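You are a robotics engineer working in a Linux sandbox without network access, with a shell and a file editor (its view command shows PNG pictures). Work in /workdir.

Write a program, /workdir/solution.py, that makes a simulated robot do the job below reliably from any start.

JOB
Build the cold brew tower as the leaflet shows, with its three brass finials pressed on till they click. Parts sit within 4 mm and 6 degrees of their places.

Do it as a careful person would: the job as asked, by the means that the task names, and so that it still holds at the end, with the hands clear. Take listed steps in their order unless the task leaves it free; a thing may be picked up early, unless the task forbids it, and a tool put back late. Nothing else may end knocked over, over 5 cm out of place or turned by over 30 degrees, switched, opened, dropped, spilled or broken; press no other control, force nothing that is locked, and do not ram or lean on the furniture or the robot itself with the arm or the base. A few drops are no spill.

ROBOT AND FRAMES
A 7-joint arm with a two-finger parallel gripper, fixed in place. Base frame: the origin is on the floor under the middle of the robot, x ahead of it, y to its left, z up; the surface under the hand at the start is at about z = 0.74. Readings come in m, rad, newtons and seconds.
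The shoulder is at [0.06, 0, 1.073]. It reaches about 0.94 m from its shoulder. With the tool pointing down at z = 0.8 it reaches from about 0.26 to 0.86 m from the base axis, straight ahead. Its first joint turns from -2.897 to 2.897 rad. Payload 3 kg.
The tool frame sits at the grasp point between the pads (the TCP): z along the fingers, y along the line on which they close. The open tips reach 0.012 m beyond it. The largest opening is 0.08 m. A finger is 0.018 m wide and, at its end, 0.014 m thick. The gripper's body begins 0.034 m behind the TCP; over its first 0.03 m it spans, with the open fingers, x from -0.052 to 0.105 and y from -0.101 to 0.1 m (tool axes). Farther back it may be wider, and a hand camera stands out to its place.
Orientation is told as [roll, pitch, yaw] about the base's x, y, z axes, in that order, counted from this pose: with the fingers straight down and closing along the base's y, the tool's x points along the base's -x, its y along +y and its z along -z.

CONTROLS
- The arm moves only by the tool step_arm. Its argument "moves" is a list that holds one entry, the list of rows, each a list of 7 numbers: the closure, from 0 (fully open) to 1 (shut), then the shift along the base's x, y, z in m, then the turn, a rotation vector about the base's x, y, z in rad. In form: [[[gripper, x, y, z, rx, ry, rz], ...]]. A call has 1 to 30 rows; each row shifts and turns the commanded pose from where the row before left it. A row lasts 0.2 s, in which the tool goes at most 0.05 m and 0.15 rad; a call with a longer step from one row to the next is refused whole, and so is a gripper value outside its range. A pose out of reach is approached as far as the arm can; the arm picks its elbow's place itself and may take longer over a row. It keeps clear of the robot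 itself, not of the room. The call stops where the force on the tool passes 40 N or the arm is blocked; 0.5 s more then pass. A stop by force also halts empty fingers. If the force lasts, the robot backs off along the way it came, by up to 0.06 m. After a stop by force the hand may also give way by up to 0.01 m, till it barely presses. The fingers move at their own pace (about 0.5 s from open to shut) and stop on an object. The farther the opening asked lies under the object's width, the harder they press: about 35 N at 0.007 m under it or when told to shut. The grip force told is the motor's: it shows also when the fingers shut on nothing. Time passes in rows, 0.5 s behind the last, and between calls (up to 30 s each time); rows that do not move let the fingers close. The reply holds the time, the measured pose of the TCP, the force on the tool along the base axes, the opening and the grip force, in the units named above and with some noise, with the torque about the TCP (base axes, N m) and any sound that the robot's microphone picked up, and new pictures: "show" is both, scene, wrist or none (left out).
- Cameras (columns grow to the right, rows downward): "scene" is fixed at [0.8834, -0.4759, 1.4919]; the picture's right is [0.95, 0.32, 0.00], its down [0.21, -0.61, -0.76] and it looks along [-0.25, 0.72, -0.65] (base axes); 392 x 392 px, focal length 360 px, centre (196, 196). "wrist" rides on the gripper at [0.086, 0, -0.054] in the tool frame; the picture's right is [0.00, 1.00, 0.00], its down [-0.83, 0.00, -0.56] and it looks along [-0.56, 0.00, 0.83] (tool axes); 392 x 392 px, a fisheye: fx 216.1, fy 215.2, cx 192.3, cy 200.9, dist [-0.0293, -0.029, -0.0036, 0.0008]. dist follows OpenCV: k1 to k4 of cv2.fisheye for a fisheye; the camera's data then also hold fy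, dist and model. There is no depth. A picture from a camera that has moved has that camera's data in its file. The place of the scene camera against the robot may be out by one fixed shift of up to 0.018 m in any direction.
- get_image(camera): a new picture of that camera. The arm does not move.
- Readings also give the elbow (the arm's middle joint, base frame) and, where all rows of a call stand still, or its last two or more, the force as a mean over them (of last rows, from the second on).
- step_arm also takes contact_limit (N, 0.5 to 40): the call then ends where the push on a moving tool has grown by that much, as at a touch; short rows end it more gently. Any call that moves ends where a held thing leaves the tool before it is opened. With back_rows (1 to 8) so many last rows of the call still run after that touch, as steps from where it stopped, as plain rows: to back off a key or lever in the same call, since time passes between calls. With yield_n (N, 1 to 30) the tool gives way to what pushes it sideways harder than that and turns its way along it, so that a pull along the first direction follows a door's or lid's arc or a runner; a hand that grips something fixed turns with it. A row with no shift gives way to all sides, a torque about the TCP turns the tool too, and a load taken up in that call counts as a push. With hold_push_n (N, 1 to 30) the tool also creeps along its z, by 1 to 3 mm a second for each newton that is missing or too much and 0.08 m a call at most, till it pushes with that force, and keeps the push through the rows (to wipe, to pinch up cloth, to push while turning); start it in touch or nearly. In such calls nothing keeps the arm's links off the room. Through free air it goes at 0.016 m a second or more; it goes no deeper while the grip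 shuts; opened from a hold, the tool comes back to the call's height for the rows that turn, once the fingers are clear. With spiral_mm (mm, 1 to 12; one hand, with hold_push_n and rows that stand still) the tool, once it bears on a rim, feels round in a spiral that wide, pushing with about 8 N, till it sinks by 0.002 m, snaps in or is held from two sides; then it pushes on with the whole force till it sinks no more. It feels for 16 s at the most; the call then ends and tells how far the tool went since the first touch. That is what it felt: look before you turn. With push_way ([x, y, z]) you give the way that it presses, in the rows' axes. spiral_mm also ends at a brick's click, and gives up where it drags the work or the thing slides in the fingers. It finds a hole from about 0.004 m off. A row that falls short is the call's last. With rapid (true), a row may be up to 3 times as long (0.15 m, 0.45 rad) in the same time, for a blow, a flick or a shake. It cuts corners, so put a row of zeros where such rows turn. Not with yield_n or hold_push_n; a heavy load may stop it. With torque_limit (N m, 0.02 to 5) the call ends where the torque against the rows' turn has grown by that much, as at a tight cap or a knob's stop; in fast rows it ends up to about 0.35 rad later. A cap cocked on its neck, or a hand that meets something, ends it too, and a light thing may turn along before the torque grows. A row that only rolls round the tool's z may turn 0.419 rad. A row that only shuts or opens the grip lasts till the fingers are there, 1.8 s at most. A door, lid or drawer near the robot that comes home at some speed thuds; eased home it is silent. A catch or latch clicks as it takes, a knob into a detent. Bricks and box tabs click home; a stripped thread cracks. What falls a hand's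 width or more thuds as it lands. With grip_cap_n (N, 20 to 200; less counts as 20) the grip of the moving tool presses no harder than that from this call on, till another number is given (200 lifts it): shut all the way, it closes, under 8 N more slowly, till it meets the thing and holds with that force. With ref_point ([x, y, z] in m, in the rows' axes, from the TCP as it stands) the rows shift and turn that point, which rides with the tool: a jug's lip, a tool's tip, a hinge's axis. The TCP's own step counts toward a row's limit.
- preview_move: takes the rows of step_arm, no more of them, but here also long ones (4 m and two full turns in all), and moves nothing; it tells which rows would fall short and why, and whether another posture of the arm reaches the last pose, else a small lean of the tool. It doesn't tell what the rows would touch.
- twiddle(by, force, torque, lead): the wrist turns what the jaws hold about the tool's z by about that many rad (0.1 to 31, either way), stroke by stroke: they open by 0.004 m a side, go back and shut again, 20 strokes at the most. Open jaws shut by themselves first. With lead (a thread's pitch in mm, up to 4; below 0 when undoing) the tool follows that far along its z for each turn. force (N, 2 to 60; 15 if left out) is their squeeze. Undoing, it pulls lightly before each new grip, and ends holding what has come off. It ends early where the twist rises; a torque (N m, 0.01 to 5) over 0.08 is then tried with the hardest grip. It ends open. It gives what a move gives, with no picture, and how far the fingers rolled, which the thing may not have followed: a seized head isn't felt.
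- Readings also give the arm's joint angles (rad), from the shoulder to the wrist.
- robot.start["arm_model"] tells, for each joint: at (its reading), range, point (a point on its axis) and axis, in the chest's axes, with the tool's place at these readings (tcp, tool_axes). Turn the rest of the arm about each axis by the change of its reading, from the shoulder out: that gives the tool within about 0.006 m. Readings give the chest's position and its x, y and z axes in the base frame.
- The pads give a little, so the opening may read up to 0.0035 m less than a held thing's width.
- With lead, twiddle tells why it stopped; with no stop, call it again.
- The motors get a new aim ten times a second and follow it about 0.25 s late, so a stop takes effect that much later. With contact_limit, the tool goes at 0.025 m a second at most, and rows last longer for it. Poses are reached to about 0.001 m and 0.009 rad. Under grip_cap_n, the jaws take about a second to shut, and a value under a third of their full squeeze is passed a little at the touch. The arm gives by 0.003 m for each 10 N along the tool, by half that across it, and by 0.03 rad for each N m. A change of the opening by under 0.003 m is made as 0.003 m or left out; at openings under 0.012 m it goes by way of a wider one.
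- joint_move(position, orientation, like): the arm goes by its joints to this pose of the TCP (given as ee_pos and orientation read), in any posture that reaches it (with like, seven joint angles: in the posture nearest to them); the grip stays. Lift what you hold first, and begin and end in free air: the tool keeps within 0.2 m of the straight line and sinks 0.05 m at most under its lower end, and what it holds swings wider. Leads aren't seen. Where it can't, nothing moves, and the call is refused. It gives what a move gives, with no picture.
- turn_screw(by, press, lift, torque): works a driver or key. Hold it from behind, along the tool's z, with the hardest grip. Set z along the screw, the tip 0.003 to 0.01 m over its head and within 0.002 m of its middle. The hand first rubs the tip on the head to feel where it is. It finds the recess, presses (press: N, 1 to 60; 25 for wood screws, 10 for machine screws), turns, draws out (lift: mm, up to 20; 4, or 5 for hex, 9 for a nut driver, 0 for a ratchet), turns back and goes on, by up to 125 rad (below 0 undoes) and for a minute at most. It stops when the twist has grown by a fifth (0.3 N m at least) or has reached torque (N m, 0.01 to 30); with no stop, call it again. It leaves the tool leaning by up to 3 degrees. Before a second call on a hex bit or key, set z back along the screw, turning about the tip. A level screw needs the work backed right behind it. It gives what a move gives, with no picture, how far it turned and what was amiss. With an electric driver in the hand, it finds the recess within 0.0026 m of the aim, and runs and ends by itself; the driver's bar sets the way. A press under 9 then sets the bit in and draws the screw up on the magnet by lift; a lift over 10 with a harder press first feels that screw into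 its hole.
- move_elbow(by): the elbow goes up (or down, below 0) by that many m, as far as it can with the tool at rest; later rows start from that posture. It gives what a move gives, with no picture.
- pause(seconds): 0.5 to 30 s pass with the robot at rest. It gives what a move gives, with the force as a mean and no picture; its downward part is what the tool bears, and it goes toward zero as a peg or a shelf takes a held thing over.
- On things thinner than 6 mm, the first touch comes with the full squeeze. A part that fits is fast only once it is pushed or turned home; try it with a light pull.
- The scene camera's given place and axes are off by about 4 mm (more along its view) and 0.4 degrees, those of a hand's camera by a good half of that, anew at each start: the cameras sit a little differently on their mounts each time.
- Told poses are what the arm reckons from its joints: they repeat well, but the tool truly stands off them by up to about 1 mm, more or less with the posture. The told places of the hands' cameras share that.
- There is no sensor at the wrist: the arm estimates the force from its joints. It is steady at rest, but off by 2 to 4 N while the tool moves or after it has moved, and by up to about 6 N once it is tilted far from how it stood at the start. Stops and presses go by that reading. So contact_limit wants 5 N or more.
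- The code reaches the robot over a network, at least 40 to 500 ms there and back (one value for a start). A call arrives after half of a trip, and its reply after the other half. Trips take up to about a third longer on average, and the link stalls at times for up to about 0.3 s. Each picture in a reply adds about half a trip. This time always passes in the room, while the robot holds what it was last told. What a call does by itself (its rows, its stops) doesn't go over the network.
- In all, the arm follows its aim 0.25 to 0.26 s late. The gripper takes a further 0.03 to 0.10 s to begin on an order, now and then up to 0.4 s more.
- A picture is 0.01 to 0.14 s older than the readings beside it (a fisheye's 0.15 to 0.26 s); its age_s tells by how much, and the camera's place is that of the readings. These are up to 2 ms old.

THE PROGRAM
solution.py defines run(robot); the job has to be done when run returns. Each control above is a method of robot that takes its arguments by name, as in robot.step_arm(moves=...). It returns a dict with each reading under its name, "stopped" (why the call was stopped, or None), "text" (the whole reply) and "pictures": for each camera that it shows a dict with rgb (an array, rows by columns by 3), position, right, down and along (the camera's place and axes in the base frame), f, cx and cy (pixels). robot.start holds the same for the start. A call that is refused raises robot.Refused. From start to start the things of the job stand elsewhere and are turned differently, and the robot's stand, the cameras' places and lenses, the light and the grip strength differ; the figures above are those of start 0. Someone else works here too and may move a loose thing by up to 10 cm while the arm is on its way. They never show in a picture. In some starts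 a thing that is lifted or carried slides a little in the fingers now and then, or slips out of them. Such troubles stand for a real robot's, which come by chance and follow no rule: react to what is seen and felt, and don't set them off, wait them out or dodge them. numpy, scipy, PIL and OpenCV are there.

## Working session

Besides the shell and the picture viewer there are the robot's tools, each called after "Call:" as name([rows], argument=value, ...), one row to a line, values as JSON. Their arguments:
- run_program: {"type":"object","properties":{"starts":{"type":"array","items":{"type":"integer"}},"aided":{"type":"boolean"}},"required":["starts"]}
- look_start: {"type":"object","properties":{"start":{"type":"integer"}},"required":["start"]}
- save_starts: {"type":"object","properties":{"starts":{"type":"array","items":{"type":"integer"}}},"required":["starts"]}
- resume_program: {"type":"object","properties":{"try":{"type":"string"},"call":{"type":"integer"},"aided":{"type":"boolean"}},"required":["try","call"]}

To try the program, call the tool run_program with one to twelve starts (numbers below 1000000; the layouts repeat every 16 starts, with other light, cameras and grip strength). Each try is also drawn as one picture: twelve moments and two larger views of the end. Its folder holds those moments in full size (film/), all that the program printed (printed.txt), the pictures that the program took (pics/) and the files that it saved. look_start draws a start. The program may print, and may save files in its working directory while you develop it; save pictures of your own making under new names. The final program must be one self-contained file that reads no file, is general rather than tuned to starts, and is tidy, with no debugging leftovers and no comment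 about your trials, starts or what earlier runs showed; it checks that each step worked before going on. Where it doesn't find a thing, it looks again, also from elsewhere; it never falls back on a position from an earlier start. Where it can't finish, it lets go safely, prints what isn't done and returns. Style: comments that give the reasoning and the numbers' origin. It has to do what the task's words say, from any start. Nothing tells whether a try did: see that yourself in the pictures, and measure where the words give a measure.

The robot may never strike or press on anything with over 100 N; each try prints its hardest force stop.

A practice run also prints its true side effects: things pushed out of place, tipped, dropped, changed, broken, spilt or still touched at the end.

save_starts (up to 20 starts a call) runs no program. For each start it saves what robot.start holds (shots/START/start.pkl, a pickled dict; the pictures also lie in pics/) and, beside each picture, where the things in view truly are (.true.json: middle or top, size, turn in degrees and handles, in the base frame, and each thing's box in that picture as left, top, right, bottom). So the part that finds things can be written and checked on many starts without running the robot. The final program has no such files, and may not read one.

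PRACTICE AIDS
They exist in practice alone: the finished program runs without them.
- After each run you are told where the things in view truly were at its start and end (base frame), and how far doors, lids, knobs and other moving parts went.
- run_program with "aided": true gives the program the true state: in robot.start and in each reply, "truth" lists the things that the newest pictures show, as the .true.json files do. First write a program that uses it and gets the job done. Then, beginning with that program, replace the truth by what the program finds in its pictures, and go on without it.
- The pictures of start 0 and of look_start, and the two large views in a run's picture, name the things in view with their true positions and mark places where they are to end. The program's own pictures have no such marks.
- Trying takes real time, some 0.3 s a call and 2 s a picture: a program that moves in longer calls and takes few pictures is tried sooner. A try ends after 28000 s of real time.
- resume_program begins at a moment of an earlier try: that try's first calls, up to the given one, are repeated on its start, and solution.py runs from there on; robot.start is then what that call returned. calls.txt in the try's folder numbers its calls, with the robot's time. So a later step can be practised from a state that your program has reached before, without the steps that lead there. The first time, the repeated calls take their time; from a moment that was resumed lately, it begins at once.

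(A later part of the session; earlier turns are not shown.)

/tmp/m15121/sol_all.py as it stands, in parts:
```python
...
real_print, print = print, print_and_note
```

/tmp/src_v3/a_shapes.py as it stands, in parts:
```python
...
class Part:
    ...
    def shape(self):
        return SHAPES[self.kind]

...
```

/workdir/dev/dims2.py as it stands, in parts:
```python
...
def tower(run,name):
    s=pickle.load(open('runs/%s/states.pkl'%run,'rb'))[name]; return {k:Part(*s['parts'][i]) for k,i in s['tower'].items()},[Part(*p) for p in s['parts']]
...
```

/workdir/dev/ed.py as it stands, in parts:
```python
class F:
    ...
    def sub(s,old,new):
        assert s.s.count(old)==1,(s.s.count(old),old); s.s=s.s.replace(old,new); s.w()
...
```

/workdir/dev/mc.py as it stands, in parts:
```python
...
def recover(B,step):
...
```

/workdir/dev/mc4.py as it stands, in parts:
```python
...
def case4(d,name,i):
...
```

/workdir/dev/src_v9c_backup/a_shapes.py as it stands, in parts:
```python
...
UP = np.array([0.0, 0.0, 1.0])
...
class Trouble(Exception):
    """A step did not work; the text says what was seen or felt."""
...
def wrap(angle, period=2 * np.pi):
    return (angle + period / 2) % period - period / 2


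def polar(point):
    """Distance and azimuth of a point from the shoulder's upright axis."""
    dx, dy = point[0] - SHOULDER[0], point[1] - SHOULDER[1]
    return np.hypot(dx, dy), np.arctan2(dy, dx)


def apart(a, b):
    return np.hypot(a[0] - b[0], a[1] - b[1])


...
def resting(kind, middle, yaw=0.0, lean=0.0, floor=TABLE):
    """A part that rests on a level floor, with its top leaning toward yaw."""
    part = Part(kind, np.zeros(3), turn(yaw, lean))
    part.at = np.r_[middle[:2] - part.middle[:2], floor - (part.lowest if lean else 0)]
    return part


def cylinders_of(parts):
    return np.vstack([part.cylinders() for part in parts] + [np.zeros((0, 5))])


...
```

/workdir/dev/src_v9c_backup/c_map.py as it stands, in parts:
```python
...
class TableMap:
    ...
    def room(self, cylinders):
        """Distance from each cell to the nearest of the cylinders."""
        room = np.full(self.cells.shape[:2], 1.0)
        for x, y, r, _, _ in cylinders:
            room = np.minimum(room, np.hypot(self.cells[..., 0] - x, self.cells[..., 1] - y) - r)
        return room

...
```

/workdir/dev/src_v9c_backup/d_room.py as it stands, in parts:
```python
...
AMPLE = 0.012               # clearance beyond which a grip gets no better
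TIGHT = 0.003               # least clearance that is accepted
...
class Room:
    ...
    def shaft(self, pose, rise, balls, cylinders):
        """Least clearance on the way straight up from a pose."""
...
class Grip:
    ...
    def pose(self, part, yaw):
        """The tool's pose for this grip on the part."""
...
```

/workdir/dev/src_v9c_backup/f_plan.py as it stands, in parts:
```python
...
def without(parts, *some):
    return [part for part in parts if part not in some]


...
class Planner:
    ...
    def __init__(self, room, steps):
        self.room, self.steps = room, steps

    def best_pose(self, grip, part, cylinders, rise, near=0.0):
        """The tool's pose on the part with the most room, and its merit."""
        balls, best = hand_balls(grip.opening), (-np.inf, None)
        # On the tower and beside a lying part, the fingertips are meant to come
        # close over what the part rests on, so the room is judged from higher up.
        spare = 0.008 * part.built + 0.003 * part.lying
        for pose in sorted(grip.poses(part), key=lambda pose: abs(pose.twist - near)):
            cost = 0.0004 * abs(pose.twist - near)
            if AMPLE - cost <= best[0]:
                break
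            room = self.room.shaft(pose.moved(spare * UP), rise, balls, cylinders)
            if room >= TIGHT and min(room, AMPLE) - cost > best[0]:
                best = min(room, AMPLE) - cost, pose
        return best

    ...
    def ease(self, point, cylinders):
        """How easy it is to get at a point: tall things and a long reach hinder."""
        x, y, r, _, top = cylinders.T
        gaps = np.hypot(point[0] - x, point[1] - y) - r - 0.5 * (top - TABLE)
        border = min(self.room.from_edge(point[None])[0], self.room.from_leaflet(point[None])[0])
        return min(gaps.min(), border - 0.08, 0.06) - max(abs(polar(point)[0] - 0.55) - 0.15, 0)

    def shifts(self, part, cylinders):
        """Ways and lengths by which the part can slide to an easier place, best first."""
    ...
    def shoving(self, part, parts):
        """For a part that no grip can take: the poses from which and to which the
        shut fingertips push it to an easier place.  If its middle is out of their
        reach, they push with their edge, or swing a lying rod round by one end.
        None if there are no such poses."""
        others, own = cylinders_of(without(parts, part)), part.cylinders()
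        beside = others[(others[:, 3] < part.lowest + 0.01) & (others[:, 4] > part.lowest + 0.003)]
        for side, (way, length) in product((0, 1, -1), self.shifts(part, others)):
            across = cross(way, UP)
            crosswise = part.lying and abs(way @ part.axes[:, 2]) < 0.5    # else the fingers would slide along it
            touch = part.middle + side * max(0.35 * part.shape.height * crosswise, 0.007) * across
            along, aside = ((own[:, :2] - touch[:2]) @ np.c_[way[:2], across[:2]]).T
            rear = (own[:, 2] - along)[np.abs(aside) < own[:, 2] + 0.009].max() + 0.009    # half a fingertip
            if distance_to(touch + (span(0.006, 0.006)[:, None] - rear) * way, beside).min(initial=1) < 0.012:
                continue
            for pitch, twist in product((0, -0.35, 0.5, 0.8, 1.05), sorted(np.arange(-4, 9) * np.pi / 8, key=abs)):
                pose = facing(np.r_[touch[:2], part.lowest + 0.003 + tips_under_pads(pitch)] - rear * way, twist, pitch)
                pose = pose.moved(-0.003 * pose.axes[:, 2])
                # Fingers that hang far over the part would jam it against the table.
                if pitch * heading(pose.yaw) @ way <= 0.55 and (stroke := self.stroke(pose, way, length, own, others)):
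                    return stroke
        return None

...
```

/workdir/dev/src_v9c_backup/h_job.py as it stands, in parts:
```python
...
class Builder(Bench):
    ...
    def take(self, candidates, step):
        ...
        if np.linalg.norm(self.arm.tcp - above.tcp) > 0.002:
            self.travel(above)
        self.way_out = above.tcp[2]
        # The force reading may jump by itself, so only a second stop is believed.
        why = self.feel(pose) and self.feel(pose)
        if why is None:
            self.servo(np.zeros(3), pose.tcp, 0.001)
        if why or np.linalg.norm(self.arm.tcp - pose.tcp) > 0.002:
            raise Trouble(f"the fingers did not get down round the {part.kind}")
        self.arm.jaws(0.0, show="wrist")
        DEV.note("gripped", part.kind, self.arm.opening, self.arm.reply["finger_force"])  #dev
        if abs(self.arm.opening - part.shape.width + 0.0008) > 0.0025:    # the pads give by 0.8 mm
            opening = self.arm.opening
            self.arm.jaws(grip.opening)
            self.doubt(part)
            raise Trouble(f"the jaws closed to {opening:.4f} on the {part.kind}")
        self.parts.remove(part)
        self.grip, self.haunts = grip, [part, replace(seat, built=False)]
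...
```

```bash
cd /workdir && cat src/e_arm.py src/g_bench.py
```

```text
# --------------------------------------------------------------------------
# The arm.
# --------------------------------------------------------------------------

FULL_OPENING = 0.08
TOUCH = 6.0    # N; the force reading wanders by up to 4 N while the arm moves


class Arm:
    """Turns poses into rows.  Rows count from the commanded pose, so that is
    kept here; after a stop it is wherever the tool has come to rest."""

    def __init__(self, robot):
        self.robot = robot
        self.closure = float(np.clip(1 - robot.start["opening"] / FULL_OPENING, 0, 1))
        self.clicks = self.crashes = 0
        self.adopt(robot.start)

    def adopt(self, reply):
        self.reply = reply
        self.aim_tcp, self.aim_axes = self.tcp, self.axes

    @property
    def tcp(self):
        return np.array(self.reply["ee_pos"], float)

    @property
    def axes(self):
        return tool_axes(self.reply)

    @property
    def opening(self):
        return self.reply["opening"]

    @property
    def pose(self):
        """The commanded pose."""
        yaw, roll, pitch = Rotation.from_matrix(self.aim_axes @ FINGERS_DOWN).as_euler("ZXY")
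        return Pose(self.aim_tcp, yaw, pitch, roll * (abs(roll) > 0.03))    # less is only the arm's give

    def rows_to(self, pose, step):
        """Equal rows of at most step and 0.12 rad (0.15 are allowed)."""
        shift = pose.tcp - self.aim_tcp
        rotation = Rotation.from_matrix(pose.axes @ self.aim_axes.T).as_rotvec()
        count = int(np.ceil(max(np.linalg.norm(shift) / step, np.linalg.norm(rotation) / 0.12, 1)))
        self.aim_tcp, self.aim_axes = pose.tcp, pose.axes
        return [[self.closure, *shift / count, *rotation / count]] * count

    def move(self, poses=(), step=0.03, rest=0, show=None, **guard):
        """Go through the poses, then stand for rest rows.  Returns why the move
        was stopped, or None."""
        rows = [row for pose in poses for row in self.rows_to(pose, step)] + [[self.closure] + [0] * 6] * rest
        while rows:
            batch, rows = np.array(rows[:30], float).tolist(), rows[30:]
            extra = {"show": show} if show and not rows else {}
            try:
                self.reply = self.robot.step_arm(moves=[batch], **extra, **guard)
            except self.robot.Refused as refusal:
                self.adopt(self.reply)
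                return f"refused: {refusal}"
            DEV.call(self, batch, guard)  #dev
            self.clicks += any(sound in str(self.reply.get("heard")) for sound in ("click", "snap"))
            self.crashes += "crash" in str(self.reply.get("heard"))
            why = self.reply["stopped"] or next((key for key in self.reply if key.startswith("out of reach")), None)
            if why:
                self.adopt(self.reply)
                return why
        # Free poses are reached to 1 mm and 0.009 rad; more means that a push has shifted the count.
        if np.linalg.norm(self.tcp - self.aim_tcp) > 0.0013 or np.linalg.norm(self.axes - self.aim_axes) > 0.018:
            self.adopt(self.reply)
        return None

    def jaws(self, opening, **options):
        self.closure = float(np.clip(1 - opening / FULL_OPENING, 0, 1))
        return self.move(rest=3, **options)

    def straighten(self):
        """The elbow drifts aside as the hand goes round, which costs reach and
        swings the forearm.  Bring it back to its highest; the tool keeps its pose."""
        pose, angles = self.pose, np.array(self.reply["joint angles"])
        wrist, elbow = pose.links[:2]
        if np.linalg.norm(self.reply["elbow"] - elbow) < 0.025 or not pose.possible():
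            return
        angles[[0, 2, 4, 5, 6]] = polar(wrist)[1], 0.0, *pose.wrist_angles
        before = np.linalg.norm(self.reply["elbow"] - elbow)  #dev
        orientation = Rotation.from_matrix(pose.axes @ FINGERS_DOWN).as_euler("xyz")
        try:
            self.adopt(self.robot.joint_move(position=pose.tcp.tolist(), orientation=orientation.tolist(),
                                             like=angles.tolist()))
        except self.robot.Refused:
            self.adopt(self.robot.move_elbow(by=0.15))
            DEV.note("  !! joint_move refused")  #dev
        DEV.note("elbow", before, np.linalg.norm(self.reply["elbow"] - elbow), np.array(self.reply["joint angles"]) - angles, (self.tcp - pose.tcp) * 1e3, self.reply["stopped"])  #dev


# --------------------------------------------------------------------------
# Moving about the table and keeping track of what stands on it.
# --------------------------------------------------------------------------

FOUND = 0.55    # map score from which the base is believed
SURE = 0.42     # share of its outline that a part must show to count as found anew
SIDES = (0.0, np.pi, np.pi / 2, -np.pi / 2)    # twists that put the camera on each side of the fingers


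class Bench:
    """The arm with what is known of the table."""

    def __init__(self, robot):
        self.arm = Arm(robot)
        self.start = robot.start
        self.mount = np.zeros(7)
        self.room = None
        self.parts = []       # all that stands on the table or in the tower
        self.tower = {}       # name -> part, for what is built
        self.held = None      # the part in the hand, in tool axes
        self.haunts = []      # where it comes from and where it is to go
        self.missing = []     # parts that are yet to be found again, each with guesses
        self.way_out = None   # height to rise to before the hand may go sideways
        self.parked = []      # loose parts that have been moved to a better spot
        self.changed = True   # loose parts have moved since the last planning
        self.in_vain = 0      # searches in a row that found nothing
        self.refuted = []     # poses in which a part could not be taken, so that it may have been misread

    def besides(self, *parts):
        """All that could hide the given parts."""
        return without(self.parts, *parts) + ([self.held_part()] if self.held else [])

    def balls(self):
        return hand_balls(max(self.arm.opening, FULL_OPENING * (1 - self.arm.closure)), self.held)

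    def held_part(self):
        return in_room(self.held, self.arm.tcp, self.arm.axes)

    def attempt(self, poses, **options):
        """A move that may be stopped; returns why.  Losing the part is trouble."""
        why = self.arm.move(poses, **options)
        if why and "left the tool" in why:
            # The jaws tell for sure: a sliding post may yet be caught by its pin.
            # With no part held, this is a late word of a loss that they have shown.
            why = self.arm.move(rest=3) or why if self.held else self.arm.move(poses, **options)
        if self.held and self.arm.opening < 0.004:    # the thinnest stem is 0.008
            part, self.held = self.held_part(), None
            floor = max((top for x, y, r, _, top in cylinders_of(self.parts)
                         if apart(part.at, (x, y)) < r and top < part.at[2] + 0.005), default=TABLE)
            self.missing.append((resting(part.kind, part.middle, part.yaw, floor=floor), self.haunts))
            self.arm.jaws(part.shape.width + 0.01)
            raise Trouble(f"the {part.kind} slipped out of the fingers")
        return why

    def go(self, poses, **options):
        why = self.attempt(poses, **options)
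        if why:
            raise Trouble(why)

    def feel(self, pose):
        """Toward the pose as fast as a guarded move may go, till something is touched."""
        return self.attempt([pose], step=0.005, contact_limit=TOUCH)

    def rise(self, pose):
        """Straight up to the pose's height, or as far as the arm reaches.  After a
        push, the first try only takes the load off, as the commanded pose lies deep."""
        for _ in range(3):
            if self.arm.tcp[2] < pose.tcp[2] - 0.002:
                why = self.attempt([replace(pose, tcp=self.arm.pose.at_height(pose.tcp[2]).tcp)], step=0.006)
                if why and not why.startswith("out of reach"):
                    raise Trouble(why)

    def follow(self, path, **options):
        """Go along a path through free air, and 5 cm back if something is there."""
        start = self.arm.pose
        why = self.attempt(path, **options)
        if why:
            path = [start] + path
            reached = np.argmin([np.linalg.norm(pose.tcp - self.arm.tcp) + 0.1 * abs(wrap(pose.yaw - self.arm.pose.yaw))
                                 for pose in path])
            self.attempt(path[max(reached - 2, 0):max(reached, 1)][::-1], step=0.01)
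            if "force" in why or "blocked" in why:
                self.room.caution += 0.01
            self.arm.straighten()
            raise Trouble(why)

    def travel(self, goal, **options):
        """Go to a free pose round whatever is in the way."""
        if self.way_out:
            self.rise(self.arm.pose.at_height(self.way_out))
            self.way_out = None
        up, across, down = self.room.route(self.arm.pose, goal, self.balls(), cylinders_of(self.parts))
        # A repeated pose makes a still row, which keeps the arm from cutting the corner.
        path = up + up[-1:] + across + across[-1:]
        if len(across) > 4:
            self.follow(path)
            self.arm.straighten()
            path = []
        self.follow(path + down + [goal], **options)

    def view(self):
        return View(self.arm.reply, "wrist", self.mount)

    def look(self, pose=None):
        """A wrist picture; it is up to 0.26 s old, so the arm rests first."""
        if pose is None:
            self.go([], rest=1, show="wrist")
        else:
            self.travel(pose, rest=2, show="wrist")
        return self.view()

    def outlook(self, pose, target, lowest, overhead=False):
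        """A free pose like the given one, but higher, that has the target in view;
        None if there is none.  Overhead puts the camera as nearly over it as may
        be: from there, an error in height does not turn into one in position."""
        balls, cylinders = self.balls(), cylinders_of(self.parts)
        options = product((1, 0.7, 0.4, 0) if overhead else (0,), np.arange(0, 0.3, 0.015))
        for share, lift in sorted(options, key=lambda option: option[1] - 0.12 * option[0]):
            found = pose.at_height(lowest + lift).moved(share * (target - pose.camera) * [1, 1, 0]).within_reach()
            if found.possible() and found.sees(target) and self.room.clearance(found, balls, cylinders) > 0.01:
                return found
        return None

    # ---- the survey ----

    def scan(self, stops):
        """Pictures from 0.25 over the table, which is above all loose parts."""
        views = []
        for r, azimuth, twist in stops:
            pose = facing(heading(azimuth) * r + [*SHOULDER[:2], TABLE + 0.25], twist)
            self.go(sweep(self.arm.pose, pose), rest=2, show="wrist")
            views.append(self.view())
        self.arm.straighten()
        return views

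    def survey(self):
        """Find the base, calibrate the camera on it and map everything else."""
        views = [View(self.start, camera, self.mount) for camera in ("scene", "wrist")]
        base, score = TableMap(views, SHOULDER, 0.9).find("base", [])
        if score < FOUND:
            views = self.scan((0.55, azimuth, 0) for azimuth in np.arange(1.8, -1.9, -0.6))
            base, score = TableMap(views, SHOULDER, 0.9).find("base", [])
        if score < FOUND:
            raise Trouble("the base is nowhere to be seen")
        # Three arcs, the last with the camera turned outward, cover all that is in reach
        # round the base.  Neighbouring pictures overlap by more than half.
        fan = polar(base.at)[1] + np.linspace(0.75, -0.75, 5)
        views = self.scan([(0.42, azimuth, 0) for azimuth in fan] + [(0.66, azimuth, 0) for azimuth in fan[::-1]]
                          + [(0.70, azimuth, np.pi) for azimuth in fan])

        base, _ = TableMap(views, base.at, 0.2).find("base", [])
        middle = base.point([[0, 0, 0.026]])
        near = [view for view in views if apart(view.eye, base.at) < 0.27 and view.shows(view.project(middle))[0]]
        mount, base, support = calibrate(near, self.base_in(near, base, []), [], self.mount, 1.0)
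        DEV.note("calibrated", mount * 1e3, base.at, base.yaw, support)  #dev
        if support < SEEN:
            raise Trouble("the base's outline does not fit the pictures")
        self.mount = mount
        for view in views:
            view.remount(mount)
        self.tower["base"] = base = replace(base, built=True)
        self.map_table(views, base)

    @staticmethod
    def base_in(views, base, others):
        """The base's exact place, from a rough one, and the turn at which three
        spots on the pitch circle are darker than the wood round them."""
        nearest = nearest_views(views, base)[0]
        found, _ = measure([nearest], base, others, (0.01, 0.01, 0.01, 0, 0, 0),
                           [(0, span(0.012, 0.002)), (1, span(0.012, 0.002)), (2, span(0.008, 0.004))])
        red = np.log(nearest.rgb[..., 0] + 6)
        spots = cv2.GaussianBlur(red, (0, 0), 1.5) - cv2.GaussianBlur(red, (0, 0), 5)
        yaws = span(np.pi / 3, 0.01)
        holes = found.point(heading(yaws[:, None] + THIRDS) * PITCH + 0.026 * UP)
        return resting("base", found.at, found.yaw + yaws[sample(spots, nearest.project(holes)).sum(1).argmin()])

    def refine_mount(self):
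        """Views of the base from four sides and two heights pin the camera's
        mount down at working distance."""
        base, views = self.tower["base"], []
        for twist, height in ((np.pi, 0.2), (np.pi, 0.09), (np.pi / 2, 0.09), (0, 0.09), (-np.pi / 2, 0.09), (0, 0.2)):
            pose = facing(base.at, twist)
            if pose := self.outlook(pose.moved(0.05 * heading(pose.yaw)), base.middle, TABLE + height):
                views.append(self.look(pose))
                if not self.is_there(base, views[-1], 0.004):
                    raise Trouble("the base did not stay where it was seen")
        self.mount, found, _ = calibrate(views, base, self.besides(base), self.mount, 0.5)
        DEV.note("calibrated", self.mount * 1e3, found.at, found.yaw, _)  #dev
        base.at, base.axes = found.at, found.axes

    def map_table(self, views, base):
        """Find the leaflet, the rack and the loose parts round the base."""
        table = TableMap(views, base.at, 0.6)
        leaflet, score = table.find("leaflet", [])
        self.room = Room(table, leaflet if score > 0.4 else None)    # it may stand out of reach and sight
        rack, _ = table.find("rack", [base])
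        self.parts, self.missing = [base, rack, *self.rack_contents(rack, views)], []
        # The hole farthest from the rack is filled first, so no post has to be lifted over another.
        base.axes = turn(max(base.yaw + THIRDS, key=lambda yaw: heading(yaw) @ (base.at - rack.at)))
        for kind in LOOSE_KINDS:
            part, score = table.find(kind, self.parts)
            DEV.note("found", kind, part.at, round(score, 2))  #dev
            if score < 0.8:    # its colour leaves a doubt, so its outline decides
                part, score = max((fit_standing(nearest_views(views, place)[:3], place, self.parts, 0.008)
                                   for place, _ in table.places(kind, self.parts, 5)), key=lambda fit: fit[1])
                DEV.note("  !! outline", kind, part.at, round(score, 2))  #dev
            if score < SEEN:    # the search then spreads out from the base
                self.missing.append((resting(kind, base.at), []))
            else:
                self.parts.append(resting(kind, part.at, part.yaw))

    def rack_contents(self, rack, views):
        """The rack's outline fits either way round; its posts tell which."""
        views = nearest_views(views, rack)[:4]
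        found, _ = measure(views, rack, [], (0.005, 0.005, 0, 0, 0, 0.05),
                           [(0, span(0.008, 0.002)), (1, span(0.008, 0.002)), (5, span(0.08, 0.02))])
        rack.at, rack.axes = found.at, found.axes
        best = (-1, [])
        for flip in (1, -1):
            posts = [Part(kind, rack.point(np.multiply(spot, (flip, flip, 1))), np.eye(3), racked=True)
                     for kind, spot in RACK_PLACES]
            support = np.mean([measure(views, post, [rack], (0.001, 0.001, 0, 0, 0, 0))[1] for post in posts])
            DEV.note("rack", flip, support)  #dev
            best = max(best, (support, posts), key=lambda b: b[0])
        return best[1]

    # ---- keeping track ----

    @staticmethod
    def locate(part, view, others):
        """The part as a close view shows it, and the share of its outline that was found."""
        turns = part.kind in PERIODS or part.lying
        search = [(0, span(0.007, 0.001)), (1, span(0.007, 0.001))] + [(5, span(0.06, 0.03))] * int(turns)
        spread = (0.004, 0.004, 0.0006, 0, 0, 0.05 * turns)
        found, support = measure([view], part, others, spread, search, pivot=part.middle)
        DEV.fit("locate", view, part, found, support, others)  #dev
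        return replace(found, at=np.r_[found.at[:2], part.at[2]]), support

    def is_there(self, part, view, within, adopt=False):
        """Whether the part is within so much of its believed place.  If not, or if
        told to, it takes the place where it is seen; if it is gone, it is sought."""
        before = part.middle
        found, support = self.locate(part, view, self.besides(part))
        if support < SEEN:
            self.find_again(part)
        elif adopt or apart(before, found.middle) > within:
            part.at, part.axes = found.at, found.axes
        return np.linalg.norm(before - part.middle) < within

    def neighbours_there(self, part, view):
        """Make sure that the loose parts round this one are still where they were,
        as the hand is about to pass close by them."""
        return all(self.is_there(other, view, 0.006) for other in without(self.parts, part)
                   if other.kind in LOOSE_KINDS and not other.built and apart(other.at, part.at) < 0.2
                   and in_sight(view, other, self.besides(other)) > 0.45)

    def search_stops(self, middle):
        """The middle, then rings round it: someone moves a thing by up to 0.1, and
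        a fallen post may roll on to the table's end."""
        stops = np.array([middle + r * heading(angle) for r, count in ((0, 1), (0.1, 3), (0.27, 6), (0.5, 10))
                          for angle in np.arange(count) * 2 * np.pi / count]) * [1, 1, 0] + TABLE * UP
        reach = np.hypot(*(stops - SHOULDER)[:, :2].T)
        return stops[(self.room.from_edge(stops) > -0.05) & (reach > 0.34) & (reach < 1.0)]

    def search(self, part, others, guesses):
        """Look down on one stop after another, from over the tallest loose part,
        until something fits the part's outline and still does from close by.  After a
        search in vain, the next looks from another side and makes do with a little less."""
        views, doubted = [], []
        twist, enough = SIDES[self.in_vain % 4], max(SURE - 0.02 * self.in_vain, SEEN)
        for stop in self.search_stops(part.middle):
            if not (pose := self.outlook(facing(stop, twist), stop, TABLE + max(part.shape.height + 0.06, 0.21))):
                continue
            views.append(self.look(pose))
            found, support = recognise(views[-3:], part, others, self.room, stop, 0.22, guesses, self.refuted)
            DEV.note("again", part.kind, found.middle, "lean %.2f sup %.2f" % (found.lean, support))  #dev
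            if support < SEEN or any(apart(found.middle, place) < 0.01 for place in doubted):
                continue
            # Its height shows between a view from aside, across a rod, and one from overhead.
            pose = facing(found.middle, wrap(found.yaw + np.pi / 2 - polar(found.middle)[1], np.pi) * found.lying)
            lowest = max(found.cylinders()[:, 4].max() + 0.03, TABLE + 0.1)
            poses = [self.outlook(pose.moved(-0.04 * heading(pose.yaw)), found.middle, lowest),
                     self.outlook(pose, found.middle, lowest, overhead=True)]
            views += [self.look(pose) for pose in poses if pose]
            doubted.append(found.middle)
            found, support = recognise(views[-2:], part, others, self.room, found.middle, 0.1, [found], self.refuted)
            DEV.note("again close", part.kind, found.middle, "lean %.2f yaw %.2f sup %.2f" % (found.lean, found.yaw, support))  #dev
            if support >= enough and max(self.locate(found, view, others)[1] for view in views[-2:]) >= SEEN:
                self.in_vain = 0
                return self.base_in(views, found, others) if part.kind == "base" else found
        self.in_vain, self.refuted = self.in_vain + 1, []
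        raise Trouble(f"the {part.kind} is nowhere to be seen")

    def doubt(self, part):
        """Have the part sought anew, in any pose but the believed one."""
        self.refuted.append(replace(part))
        self.missing.append((part, []))

    def find_again(self, part, guesses=()):
        """Find a part that has fallen or has been moved.  The tower moves as a whole,
        and so does the rack with what stands in it."""
        group = list(self.tower.values()) if part.built else [part]
        if part.racked:
            group = loose("rack", self.parts) + [other for other in self.parts if other.racked]
        before = as_one(group) if part.built or part.racked else replace(part)
        found = self.search(before, without(self.parts, *group), [before, *guesses])
        if part.built or part.racked:
            carry_along(group, before, found)
        else:
            part.at, part.axes, part.racked = found.at, found.axes, found.racked
        if part not in self.parts:
            self.parts.append(part)
        if np.linalg.norm(before.middle - found.middle) > 0.01 or found.lying:
            self.changed, self.parked = True, []


def carry_along(group, before, after):
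    """Move the parts of a group over the table as one of them has moved."""
    rotation, origin, goal = turn(after.yaw - before.yaw), before.at, np.r_[after.at[:2], before.at[2]]
    for member in group:
        member.at, member.axes = goal + rotation @ (member.at - origin), rotation @ member.axes
```

```bash
cd /workdir && cat src/d_room.py | sed -n 1,200p && cat dev/r4.sh dev/mc4.py && grep -n "finial" src/a_shapes.py
```

```text
# --------------------------------------------------------------------------
# Where the hand may go: reach, clearance, grips and routes.
# --------------------------------------------------------------------------

WRIST_REACH = 0.708         # shoulder to wrist; the links add up to 0.719
TWISTS = (-1.85, 3.4)       # tool yaw less azimuth that the last joint allows, 0.2 to spare
TIPS = 0.0127               # how far the fingertips reach beyond the TCP
AMPLE = 0.012               # clearance beyond which a grip gets no better
TIGHT = 0.003               # least clearance that is accepted


def cross(a, b):
    return np.array([a[1] * b[2] - a[2] * b[1], a[2] * b[0] - a[0] * b[2], a[0] * b[1] - a[1] * b[0]])


def angle_about(axis, start, end):
    return np.arctan2(cross(start, end) @ axis, start @ end)


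@dataclass
class Pose:
    """A pose of the tool.  At twist 0 the camera is on the robot's side of the
    fingers; a positive pitch raises the camera and tips the fingers toward it.
    It rolls only round a lying glass; else the pads stay flat on upright sides."""
    tcp: np.ndarray
    yaw: float
    pitch: float = 0.0
    roll: float = 0.0

    @cached_property
    def axes(self):
        c, s = np.cos(self.roll), np.sin(self.roll)
        return turn(self.yaw) @ [[1, 0, 0], [0, c, -s], [0, s, c]] @ turn(0, self.pitch) @ FINGERS_DOWN

    @property
    def twist(self):
        """Counted within the last joint's travel, so it is unambiguous."""
        middle = np.mean(TWISTS)
        return middle + wrap(self.yaw - polar(self.tcp)[1] - middle)

    @property
    def camera(self):
        return self.tcp + self.axes @ [0.086, 0, -0.054]

    def sees(self, point):
        """Whether the point is well inside the wrist picture, which ends at 0.92 rad."""
        sight = (point - self.camera) @ self.axes
        return sight @ [-0.56, 0, 0.83] > np.cos(0.72) * np.linalg.norm(sight)

    def moved(self, shift):
        return replace(self, tcp=self.tcp + shift)

    def at_height(self, z):
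        return self.moved((z - self.tcp[2]) * UP)

    @cached_property
    def links(self):
        """Wrist and elbow, the wrist's cross axis and the forearm's axis, with the
        elbow at its highest.  From the arm's model: the wrist lies 0.207 behind
        the TCP and 0.088 aside, the links are 0.327 and 0.393 long, and the
        forearm's axis passes 0.21 rad over the elbow."""
        fingers, azimuth, dip = self.axes[:, 2], polar(self.tcp)[1], 0.5
        for _ in range(4):
            ahead, level = turn(azimuth, dip).T[:2]
            left = cross(ahead, fingers)
            if ahead @ fingers > 0.85 and left @ level < 0:    # the wrist bends back rather than rolling over
                left = -left
            left += 0.01 * (level - fingers * (level @ fingers))
            left /= np.linalg.norm(left)
            wrist = self.tcp - 0.207 * fingers - 0.088 * cross(fingers, left)
            (r, azimuth), rise = polar(wrist), wrist[2] - SHOULDER[2]
            length = min(np.hypot(r, rise), 0.719)
            at_wrist = np.arccos(min((length ** 2 + 0.393 ** 2 - 0.327 ** 2) / (2 * length * 0.393), 1))
            dip = 0.21 - np.arctan2(rise, r) + at_wrist
        return wrist, wrist - 0.393 * turn(azimuth, dip - 0.21)[:, 0], left, turn(azimuth, dip)[:, 0]

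    @property
    def wrist_angles(self):
        """The angles of the last three joints."""
        wrist, _, left, ahead = self.links
        across, fingers, level = self.axes[:, 1], self.axes[:, 2], heading(polar(wrist)[1] + np.pi / 2)
        return (angle_about(ahead, level, left), angle_about(left, ahead, fingers),
                wrap(angle_about(fingers, left, across) + self.twist) - self.twist)

    def overreach(self):
        return np.linalg.norm(self.links[0] - SHOULDER) - WRIST_REACH

    def possible(self):
        if self.overreach() > 0 or polar(self.links[0])[0] < 0.17:    # nearer, the hand meets the robot's column
            return False
        # A wrist that is nearly straight cannot tilt sideways; it bends back by 0.57 at most.
        roll, bend, spin = self.wrist_angles
        return (abs(roll) < (1.8 if bend > 0.45 else 0.4) and bend > -0.35
                and TWISTS[0] <= min(self.twist, -spin) and max(self.twist, -spin) <= TWISTS[1])

    def within_reach(self):
        pose = self
        while pose.overreach() > 0 and polar(pose.tcp)[0] > 0.3:
            pose = pose.moved(-heading(polar(pose.tcp)[1]) * (pose.overreach() + 0.001))
        return pose


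def facing(tcp, twist, pitch=0.0):
    return Pose(np.array(tcp, float), polar(tcp)[1] + twist, pitch)


def box_points(x, y, z, step=0.007):
    """Points on the faces of a box, as balls of no size."""
    axes = [np.linspace(*limits, int(np.ceil(abs(limits[1] - limits[0]) / step)) + 1) for limits in (x, y, z)]
    grid = np.stack(np.meshgrid(*axes, [0.0], indexing="ij"), -1)[:, :, :, 0]
    skin = np.ones(grid.shape[:3], bool)
    skin[1:-1, 1:-1, 1:-1] = False
    return grid[skin]


# The hand in tool axes as balls (x, y, z, r), from the data sheet and from
# scene pictures: body, its thicker top, a box at the back, the camera with its
# stalk, then the arm's last link and the handle on it.
HAND = np.vstack([box_points((-0.021, 0.021), (-0.101, 0.101), (-0.035, -0.065), 0.009),
                  box_points((-0.028, 0.028), (-0.101, 0.101), (-0.08, -0.115), 0.014),
                  box_points((-0.053, -0.028), (-0.016, 0.016), (-0.048, -0.09), 0.009),
                  box_points((0.07, 0.112), (-0.016, 0.016), (-0.048, -0.09), 0.009),
                  [[0.045, 0, -0.1, 0.018], [0.07, 0, -0.095, 0.018], [0, 0, -0.15, 0.048],
                   [0, -0.06, -0.14, 0.036], [0, 0, -0.21, 0.06]]])
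FINGER = np.vstack([box_points((-0.010, 0.010), (0, 0.015), (TIPS, -0.008), 0.005),
                    box_points((-0.011, 0.011), (0.002, 0.022), (-0.014, -0.019), 0.006),
                    box_points((-0.011, 0.011), (0.002, 0.027), (-0.025, -0.035), 0.006)])


def hand_balls(opening, held=None):
    """The hand with its fingers, and with the part that it holds (in tool axes)."""
    finger = FINGER + [0, opening / 2, 0, 0]
    balls = [HAND, finger, finger * [1, -1, 1, 1]]
    for x, y, r, bottom, top in held.shape.solid if held else ():
        bottom -= max(held.shape.overlap - 0.02, 0)    # it may have slid by more than a route leaves free
        # Rings up the side, and more under the bottom, where a pin could strike.
        rings = [(r, z) for z in np.linspace(bottom, top, 2 + int((top - bottom) / 0.015))]
        for radius, z in rings + [(radius, bottom) for radius in np.arange(r - 0.009, 0, -0.009)]:
            points = held.point(heading(np.linspace(0, 2 * np.pi, 6 + int(radius / 0.002), False)) * radius + [x, y, z])
            balls.append(np.c_[points, np.zeros(len(points))])
    return np.vstack(balls)


# The forearm as balls (to the left of the wrist, back from it, r), from scene
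# pictures.  It holds the wrist by a wide plate on its left.
FOREARM = np.array([[0, 0, 0.056], [0.04, 0, 0.06], [0.08, 0, 0.06], [0.095, 0.05, 0.042], [0.09, 0.09, 0.036],
                    [0.08, 0.135, 0.036], [0.05, 0.18, 0.046], [0, 0.22, 0.062], [0, 0.28, 0.062], [0, 0.34, 0.07]])
SWAY = 0.012      # how far the forearm strays from the model with the elbow set right,
DRIFT = 0.032     # and after a long way, on which the elbow drifts aside


def forearm_balls(pose, slack):
    wrist, _, left, ahead = pose.links
    return np.c_[wrist + FOREARM[:, :1] * left - FOREARM[:, 1:2] * ahead, FOREARM[:, 2] + slack]


class Room:
    """The fixed surroundings: the leaflet, and the wall behind the table."""

    def __init__(self, table_map, leaflet):
        self.cells, self.inland, self.leaflet = table_map.cells, table_map.inland, leaflet
        self.caution = 0.0    # more room is left after each unforeseen contact

    def from_edge(self, points):
        cell = (points[..., :2] - self.cells[0, 0, :2]) / CELL
        return sample(self.inland, np.clip(cell, 0, len(self.inland) - 1))

    def from_leaflet(self, points):
        if self.leaflet is None:
            return np.ones(points.shape[:-1])
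        inward, aside, up = np.moveaxis((points - self.leaflet.at) @ self.leaflet.axes, -1, 0)
        # A sheet that rises at 60 degrees to 0.26; its ends are known less well.
        return np.max([0.5 * up - 0.866 * inward - 0.003, np.abs(aside) - LEAFLET_HALF - 0.015, up - 0.27], 0)

    def is_free(self, points):
        """Whether points are over the table and in front of the leaflet, by the
        few millimetres to which those are known."""
        return (self.from_edge(points) > 0.005) & (self.from_leaflet(points) > 0.005)

    def clearance(self, pose, balls, cylinders, slack=SWAY):
        """Least distance from hand and forearm to the cylinders and the room."""
        hand = np.c_[balls[:, :3] @ pose.axes.T + pose.tcp, balls[:, 3]]
        balls = np.vstack([hand, forearm_balls(pose, slack + self.caution)])
        points, radii = balls[:, :3], balls[:, 3]
        bulk = np.r_[:len(HAND), -len(FOREARM):0]    # only fingers and part are meant to come near the table
        least = min((self.from_leaflet(points) - radii).min(), (points[bulk, 2] - radii[bulk]).min() - TABLE)
        far = np.hypot(*(points - SHOULDER)[:, :2].T) > 0.9    # only there can the table end at a wall
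        if far.any():
            least = min(least, (self.from_edge(points[far]) - radii[far]).min())
        low = points[:, 2] - radii < cylinders[:, 4].max(initial=0) + 0.05
        if low.any():
            points, radii = points[low].astype(np.float32), radii[low]
            # The hand spans 0.22 from the TCP at most; beyond that only tall things can meet the forearm.
            near = np.abs(cylinders[:, :2] - pose.tcp[:2]).max(1) - cylinders[:, 2] < 0.22
            x, y, r, bottom, top = cylinders[near | (cylinders[:, 4] > TABLE + 0.1)].T[:, :, None].astype(np.float32)
            out = np.hypot(points[:, 0] - x, points[:, 1] - y) - r
            over = np.maximum(points[:, 2] - top, bottom - points[:, 2])
            gaps = np.hypot(np.maximum(out, 0), np.maximum(over, 0)) + np.minimum(np.maximum(out, over), 0)
            least = (gaps - radii).min(initial=least)
for h in 0 1; do OMP_NUM_THREADS=1 timeout 570 python3 mc4.py $h "$1" "$2" $3 > /tmp/b$h.txt 2>&1 & done; wait
cat /tmp/b[01].txt | cut -c1-4 | sort | uniq -c; grep -h FAIL /tmp/b[01].txt | cut -c1-150
"""mc4.py half n 'step;step' : parts that have rolled up against the base"""
from mc2 import *
def case4(d,name,i):
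    B=world(d,name); step=[s for s in B.steps if s.name==name][0]
    rng=np.random.default_rng([int(d.split('start')[1]),len(name),i,9]); base=B.tower['base']
    pl=B.planner.plan(loose(step.kind,B.parts),B.parts,step,step.seat(B.tower)); p=pl[0] if pl else loose(step.kind,B.parts)[0]
    az0=np.arctan2(*(p.at-base.at)[1::-1])
    while True:
        az=az0+rng.normal(0,.7); at=base.at+heading(az)*rng.uniform(.09,.15)
        n=resting(p.kind,at,az+np.pi/2+rng.normal(0,.5)+np.pi*rng.integers(2),rng.choice(p.shape.lies) if p.shape.lies else 0)
        a,b=n.cylinders(),cylinders_of(without(B.parts,p))
        gap=(np.hypot(a[:,None,0]-b[:,0],a[:,None,1]-b[:,1])-a[:,None,2]-b[:,2])[:,b[:,3]<TABLE+.05]
        if 0<gap.min()<.012 and B.room.from_leaflet(n.middle[None])[0]>.03: break
    p.at,p.axes,p.racked=n.at,n.axes,False
    return B,step,p,rng,gap.min(),az
if __name__=='__main__':
    half,n,names=int(sys.argv[1]),int(sys.argv[2]),sys.argv[3].split(';')
    only=open('/tmp/only.txt').read() if len(sys.argv)>4 else None
    for d in RUNS[half:16:2]:
        for name in names:
            for i in range(n):
                if only and '%s %s %d'%(d[-11:],name,i) not in only: continue
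                B,step,p,rng,gap,az=case4(d,name,i); t=time.time(); base=B.tower['base']
                desc='r %.2f gap %.3f az %.1f post %.1f'%(polar(p.middle)[0],gap,wrap(az-polar(base.at)[1]),wrap(az-base.yaw,THIRDS[1]))
                ok,out=recover2(B,step,p,rng)
                print('OK  ' if ok else 'FAIL',d[-11:],name,i,desc,'t %.0f'%(time.time()-t),out,flush=True)
220:    "finial": Shape(0.024, [(0, 0, 0.0098, 0, 0.012), (0, 0, 0.0067, 0, 0.0205), (0, 0, 0.002, 0, 0.023)],
```

```bash
cd /workdir/dev && python3 - <<'E'
from ed import F
f=F('f')
f.sub("product((0, 1, -1), self.shifts(part, others))","product((0, 0.65, -0.65, 1, -1), self.shifts(part, others))")
f.sub("max(0.35 * part.shape.height * crosswise, 0.007)","max(0.35 * part.shape.height * crosswise, 0.011)")
f.sub("""        self.room, self.steps = room, steps
""","""        self.room, self.steps = room, steps
        self.blocked = []    # poses that the fingers could not get down to
""")
f.sub("""            room = self.room.shaft(pose.moved(spare * UP), rise, balls, cylinders)
            if room >= TIGHT and min(room, AMPLE) - cost > best[0]:
                best = min(room, AMPLE) - cost, pose
""","""            room = min(self.room.shaft(pose.moved(spare * UP), rise, balls, cylinders), AMPLE)
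            # What has stopped the fingers is not on the map, so the room counts less each time.
            room -= 0.004 * sum(pose.resembles(other) for other in self.blocked)
            if room >= TIGHT and room - cost > best[0]:
                best = room - cost, pose
""")
d=F('d')
d.sub("""    def moved(self, shift):
""","""    def resembles(self, other):
        \"\"\"Whether the two poses are within 0.01 m and about 0.3 rad.\"\"\"
        return np.linalg.norm(self.tcp - other.tcp) < 0.01 and np.linalg.norm(self.axes - other.axes) < 0.42

    def moved(self, shift):
""")
h=F('h')
h.sub("""            raise Trouble(f"the fingers did not get down round the {part.kind}")
""","""            self.planner.blocked.append(pose)
            raise Trouble(f"the fingers did not get down round the {part.kind}")
""")
E
cat ed.py; cat ld.py | head -20; grep -n "blocked" ../src/*.py; grep -n "planner" devlog.py mc.py mc2.py | head -20
```

```text
class F:
    def __init__(s,name): s.p=name if '/' in name else __import__('glob').glob('/workdir/src/%s_*.py'%name)[0]; s.s=open(s.p).read()
    def sub(s,old,new):
        assert s.s.count(old)==1,(s.s.count(old),old); s.s=s.s.replace(old,new); s.w()
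    def between(s,a,b,new):
        i=s.s.index(a); j=s.s.index(b,i) if b else len(s.s); s.s=s.s[:i]+new+s.s[j:]; s.w()
    def w(s): open(s.p,'w').write(s.s)
import sys,glob,json,os,pickle; sys.path.insert(0,'/workdir'); sys.path.insert(0,'/workdir/dev')
import numpy as np, cv2
from mont import mont
np.set_printoptions(suppress=True,precision=2,linewidth=170)
src=''.join(open(f).read() for f in sorted(glob.glob('/workdir/src/*.py')))
src+=open('/workdir/dev/devlog.py').read(); os.makedirs('/tmp/m%d'%os.getpid(),exist_ok=True); open('/tmp/m%d/sol_all.py'%os.getpid(),'w').write(src); sys.path.insert(0,'/tmp/m%d'%os.getpid())
from sol_all import *
import sol_all as S
print=real_print
CT=np.array([0.086,0,-0.054]); CA=np.array([[0,1,0],[-.8266,0,-.5628],[-.5628,0,.8266]])
def loadreply(path,opening=0.08):
    c=json.load(open(path.replace('.png','.json'))); c['rgb']=cv2.imread(path)[...,::-1].copy()
    cam='wrist' if 'wrist' in path else 'scene'
    R=np.array([c['right'],c['down'],c['along']]).T@CA; u,_,vt=np.linalg.svd(R); R=u@vt
    return {'pictures':{cam:c},'ee_pos':np.array(c['position'])-R@CT,'orientation':Rotation.from_matrix(R@FINGERS_DOWN).as_euler('xyz'),'opening':opening}
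def loadview(path,mount=np.zeros(7),opening=0.08):
    return View(loadreply(path,opening),'wrist' if 'wrist' in path else 'scene',mount)
def overlay(view,parts,others=(),scale=3,box=None,mask=False,gain=1.0):
    im=(view.rgb[...,::-1]*gain).clip(0,255)
    if mask: im=im*(0.6+0.4*view.free[...,None])
../src/f_plan.py:112:        self.blocked = []    # poses that the fingers could not get down to
../src/f_plan.py:126:            room -= 0.004 * sum(pose.resembles(other) for other in self.blocked)
../src/g_bench.py:84:            if "force" in why or "blocked" in why:
../src/h_job.py:73:            self.planner.blocked.append(pose)
mc.py:1:"""mc.py half n 'step;step' [spread] : parts fallen near where they stood; can the planner recover?"""
mc.py:9:    pl=B.planner.plan(loose(step.kind,B.parts),B.parts,step,step.seat(B.tower))
mc.py:21:    P=B.planner; out=[]; B.parked=[]
mc2.py:8:        t=time.time(); s=B.planner.shoving(p,B.parts)
mc2.py:16:    pl=B.planner.plan(loose(step.kind,B.parts),B.parts,step,step.seat(B.tower)); p=pl[0] if pl else loose(step.kind,B.parts)[0]
```

```bash
cd /workdir && grep -c "did not get down" runs/*/printed.txt | grep -v ":0"; sed -n 1,20p dev/mc.py; cat dev/mc2.py
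```

```text
runs/023_start32/printed.txt:1
runs/026_start40/printed.txt:1
runs/026_start43/printed.txt:4
runs/028_start35/printed.txt:1
runs/045_start238/printed.txt:8
"""mc.py half n 'step;step' [spread] : parts fallen near where they stood; can the planner recover?"""
from t5 import *
RUNS=[]
for k in range(16):
    c=[d for d in sorted(glob.glob('/workdir/runs/03[2-9]_start*')+glob.glob('/workdir/runs/029_start*')) if int(d.split('start')[1])%16==k and 'blue lid' in pickle.load(open(d+'/states.pkl','rb'))]
    if c: RUNS.append(c[0])
RUNS.append('/workdir/runs/032_start70')
def fallen(B,step,rng,spread):
    pl=B.planner.plan(loose(step.kind,B.parts),B.parts,step,step.seat(B.tower))
    p=pl[0] if pl else loose(step.kind,B.parts)[0]
    while True:
        at=p.at+heading(rng.uniform(0,7))*rng.uniform(*spread)
        n=resting(p.kind,at,rng.uniform(0,7),p.shape.lies or 0)
        a,b=n.cylinders(),cylinders_of(without(B.parts,p))
        gap=np.hypot(a[:,None,0]-b[:,0],a[:,None,1]-b[:,1])-a[:,None,2]-b[:,2]
        gap=gap[:,b[:,3]<TABLE+.05]
        if gap.min()>0 and B.room.from_edge(n.middle[None])[0]>.01 and B.room.from_leaflet(n.middle[None])[0]>.03: break
    p.at,p.axes,p.racked=n.at,n.axes,False
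    return p
def recover(B,step):
"""mc2.py half n 'step;step' spread : as mc.py, with shoves"""
from mc import *
def recover2(B,step,p,rng):
    log=[]
    for k in range(4):
        ok,out=recover(B,step); log+=out
        if ok or p not in B.parts: return ok,log
        t=time.time(); s=B.planner.shoving(p,B.parts)
        if s is None: return False,log+['NOSHOVE %.0fs'%(time.time()-t)]
        pose,end=s; stroke=end.tcp-pose.tcp; L=np.linalg.norm(stroke); log.append('shove %.2f p%.1f %.0fs'%(L,pose.pitch,time.time()-t))
        n=resting(p.kind,p.middle+stroke*(1-.015/L),p.yaw+rng.normal(0,.3),p.lean); p.at,p.axes=n.at,n.axes
    return False,log
def case2(d,name,i,spread):
    B=world(d,name); step=[s for s in B.steps if s.name==name][0]
    rng=np.random.default_rng([int(d.split('start')[1]),len(name),i,7]); base=B.tower['base']
    pl=B.planner.plan(loose(step.kind,B.parts),B.parts,step,step.seat(B.tower)); p=pl[0] if pl else loose(step.kind,B.parts)[0]
    while True:
        at=p.at+(base.at-p.at)*rng.uniform(0,.8)+heading(rng.uniform(0,7))*rng.uniform(*spread)
        n=resting(p.kind,at,rng.uniform(0,7),rng.choice(p.shape.lies) if p.shape.lies else 0)
        a,b=n.cylinders(),cylinders_of(without(B.parts,p))
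        gap=(np.hypot(a[:,None,0]-b[:,0],a[:,None,1]-b[:,1])-a[:,None,2]-b[:,2])[:,b[:,3]<TABLE+.05]
        if gap.min()>0 and B.room.from_edge(n.middle[None])[0]>.01 and B.room.from_leaflet(n.middle[None])[0]>.03: break
    p.at,p.axes,p.racked=n.at,n.axes,False
    return B,step,p,rng
if __name__=='__main__':
    half,n,names=int(sys.argv[1]),int(sys.argv[2]),sys.argv[3].split(';'); spread=eval(sys.argv[4]) if len(sys.argv)>4 else (.0,.08)
    only=open('/tmp/only.txt').read() if len(sys.argv)>5 else None
    for d in RUNS[half:16:2]:
        for name in names:
            for i in range(n):
                if only and '%s %s %d'%(d[-11:],name,i) not in only: continue
                B,step,p,rng=case2(d,name,i,spread); t=time.time(); base=B.tower['base']
                desc='r %.2f dbase %.2f rel %.1f'%(polar(p.middle)[0],apart(p.middle,base.at),wrap(p.yaw-polar(p.middle)[1]))
                ok,out=recover2(B,step,p,rng)
                print('OK  ' if ok else 'FAIL',d[-11:],name,i,desc,'t %.0f'%(time.time()-t),out,flush=True)
```

```bash
cd /workdir/dev && grep -n "def world" -A14 t5.py; time sh r4.sh 2 'finial 3' only
```

```text
6:def world(d,name='walnut post 1'):
7-    B=Builder(FakeRobot); B.room=Room.__new__(Room); B.room.caution=0
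8-    if os.path.exists(d+'/world.pkl'):
9-        P,c,i,l=pickle.load(open(d+'/world.pkl','rb')); B.parts=[Part(*p) for p in P]
10-        B.room.cells=c.astype(float); B.room.inland=i; B.room.leaflet=Part('leaflet',*l)
11-    else:
12-        S.RESUME=(d.split('/')[-1],name); DEV.restore(B)
13-    for p in B.parts: p.racked=bool(not p.built and p.at[2]>TABLE+.003 and not p.lying)
14-    if (k:=int(d.split('start')[1])%16) in LEAF: B.room.leaflet=resting('leaflet',np.array([*LEAF[k][:2],0]),LEAF[k][2])
15-    B.tower=B.tower or {'base':B.parts[0]}; B.parts[0].built=True; B.planner=Planner(B.room,B.steps); return B
16-WORLDS=[d for d in sorted(glob.glob('/workdir/runs/029_start*')) if d[-2:]!='49']+['/workdir/runs/'+x for x in ('031_start65','026_start44','026_start45','025_start62','025_start63')]
17-if __name__=='__main__':
18-  for d in WORLDS[int(sys.argv[1]):int(sys.argv[2])]:
19-    B=world(d); P=B.planner; t0=time.time(); out=[]
20-    for _ in range(10):
     11 FAIL
     14 OK  
FAIL 029_start50 finial 3 0 r 0.49 gap 0.009 az -2.2 post -0.2 t 34 ['shove 0.04 p0.8 4s', 'NOSHOVE 5s']
FAIL 029_start54 finial 3 1 r 0.51 gap 0.006 az -2.4 post -0.4 t 10 ['NOSHOVE 4s']
FAIL 029_start58 finial 3 0 r 0.52 gap 0.000 az 2.0 post -0.3 t 9 ['NOSHOVE 4s']
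FAIL 032_start78 finial 3 1 r 0.59 gap 0.001 az -1.4 post 0.6 t 30 ['shove 0.04 p0.8 2s', 'shove 0.11 p0.8 1s', 'shove 0.12 p0.8 2s', 'shove 0.12 p0.8
FAIL 029_start51 finial 3 0 r 0.61 gap 0.006 az -2.2 post 0.2 t 11 ['NOSHOVE 5s']
FAIL 029_start53 finial 3 1 r 0.43 gap 0.010 az -2.8 post -0.5 t 17 ['NOSHOVE 8s']
FAIL 029_start55 finial 3 1 r 0.62 gap 0.007 az -1.1 post 0.8 t 31 ['shove 0.07 p0.8 0s', 'shove 0.05 p0.8 2s', 'NOSHOVE 8s']
FAIL 029_start57 finial 3 1 r 0.62 gap 0.007 az -2.0 post -0.2 t 32 ['shove 0.04 p0.8 5s', 'NOSHOVE 3s']
FAIL 032_start75 finial 3 0 r 0.57 gap 0.000 az -1.8 post 0.1 t 10 ['NOSHOVE 4s']
FAIL 032_start77 finial 3 0 r 0.64 gap 0.009 az 0.0 post -0.3 t 10 ['NOSHOVE 5s']
FAIL 032_start79 finial 3 0 r 0.58 gap 0.002 az 1.1 post -1.0 t 43 ['shove 0.04 p0.8 1s', 'shove 0.04 p0.5 6s', 'shove 0.07 p0.8 2s', 'shove 0.11 p0.5
real	4m14.980s
user	7m57.215s
sys	0m0.224s
```

```bash
cd /workdir/dev && cat > t73.py <<'E'
from mc4 import *
for d,i in (('032_start78',1),('032_start79',0),('029_start55',1))[int(sys.argv[1])::2]:
    B,step,p,rng,gap,az=case4('/workdir/runs/'+d,'finial 3',i); base=B.tower['base']
    print(d,'base',base.at,'az',polar(base.at))
    for k in range(5):
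        print('  at',p.middle,'r %.2f dbase %.3f az %.1f'%(polar(p.middle)[0],apart(p.middle,base.at),wrap(np.arctan2(*(p.middle-base.at)[1::-1])-polar(base.at)[1])),'rel yaw %.1f'%wrap(p.yaw-polar(p.middle)[1]),
          'ease %.3f'%B.planner.ease(p.middle,cylinders_of(without(B.parts,p))))
        ok,out=recover(B,step); print('   ',ok,out,flush=True)
        if ok: break
        s=B.planner.shoving(p,B.parts)
        if s is None: break
        pose,end=s; stroke=end.tcp-pose.tcp; L=np.linalg.norm(stroke); print('    shove',stroke,pose.pitch)
        n=resting(p.kind,p.middle+stroke*(1-.015/L),p.yaw+rng.normal(0,.3),p.lean); p.at,p.axes=n.at,n.axes
E
for h in 0 1; do OMP_NUM_THREADS=1 timeout 500 python3 t73.py $h > /tmp/c$h.txt 2>&1 & done; wait; cat /tmp/c0.txt /tmp/c1.txt
```

```text
032_start78 base [0.487 0.368 0.74 ] az (np.float64(0.5633901265823218), np.float64(0.71138966213233))
  at [0.564 0.302 0.75 ] r 0.59 dbase 0.102 az -1.4 rel yaw 0.9 ease -0.089
    False []
    shove [0.021 0.036 0.   ] 0.8
  at [0.578 0.325 0.75 ] r 0.61 dbase 0.100 az -1.1 rel yaw 1.2 ease -0.075
    False []
    shove [0.056 0.097 0.   ] 0.8
  at [0.626 0.409 0.75 ] r 0.70 dbase 0.145 az -0.4 rel yaw 1.2 ease -0.062
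    False []
    shove [-0.032 -0.12   0.   ] 0.8
  at [0.598 0.304 0.75 ] r 0.62 dbase 0.128 az -1.2 rel yaw 1.5 ease -0.055
    False []
    shove [0.102 0.059 0.   ] 0.8
  at [0.687 0.356 0.75 ] r 0.72 dbase 0.201 az -0.8 rel yaw 1.1 ease -0.011
    True ['finial p-120 L']
029_start55 base [0.524 0.316 0.74 ] az (np.float64(0.5611061149456399), np.float64(0.597510040480797))
  at [0.623 0.262 0.75 ] r 0.62 dbase 0.113 az -1.1 rel yaw -1.9 ease -0.069
    False []
    shove [0.051 0.051 0.   ] 0.8
  at [0.664 0.302 0.75 ] r 0.67 dbase 0.140 az -0.7 rel yaw -1.9 ease -0.041
    False []
    shove [0.042 0.024 0.   ] 0.8
  at [0.692 0.318 0.75 ] r 0.71 dbase 0.168 az -0.6 rel yaw -2.1 ease -0.031
    False []
032_start79 base [0.438 0.368 0.74 ] az (np.float64(0.5272572826660712), np.float64(0.7723780983663459))
  at [0.403 0.464 0.75 ] r 0.58 dbase 0.102 az 1.1 rel yaw -0.5 ease -0.073
    False []
    shove [0.036 0.021 0.   ] 0.8
  at [0.427 0.478 0.75 ] r 0.60 dbase 0.110 az 0.9 rel yaw -0.6 ease -0.066
    False []
    shove [-0.042  0.     0.   ] 0.5
  at [0.4   0.478 0.75 ] r 0.59 dbase 0.116 az 1.1 rel yaw -0.9 ease -0.059
    False []
    shove [0.062 0.036 0.   ] 0.8
  at [0.449 0.506 0.75 ] r 0.64 dbase 0.139 az 0.7 rel yaw -0.9 ease -0.054
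    False []
    shove [-0.097  0.056  0.   ] 0.5
  at [0.365 0.555 0.75 ] r 0.63 dbase 0.200 az 1.2 rel yaw -0.7 ease 0.017
    True []
```

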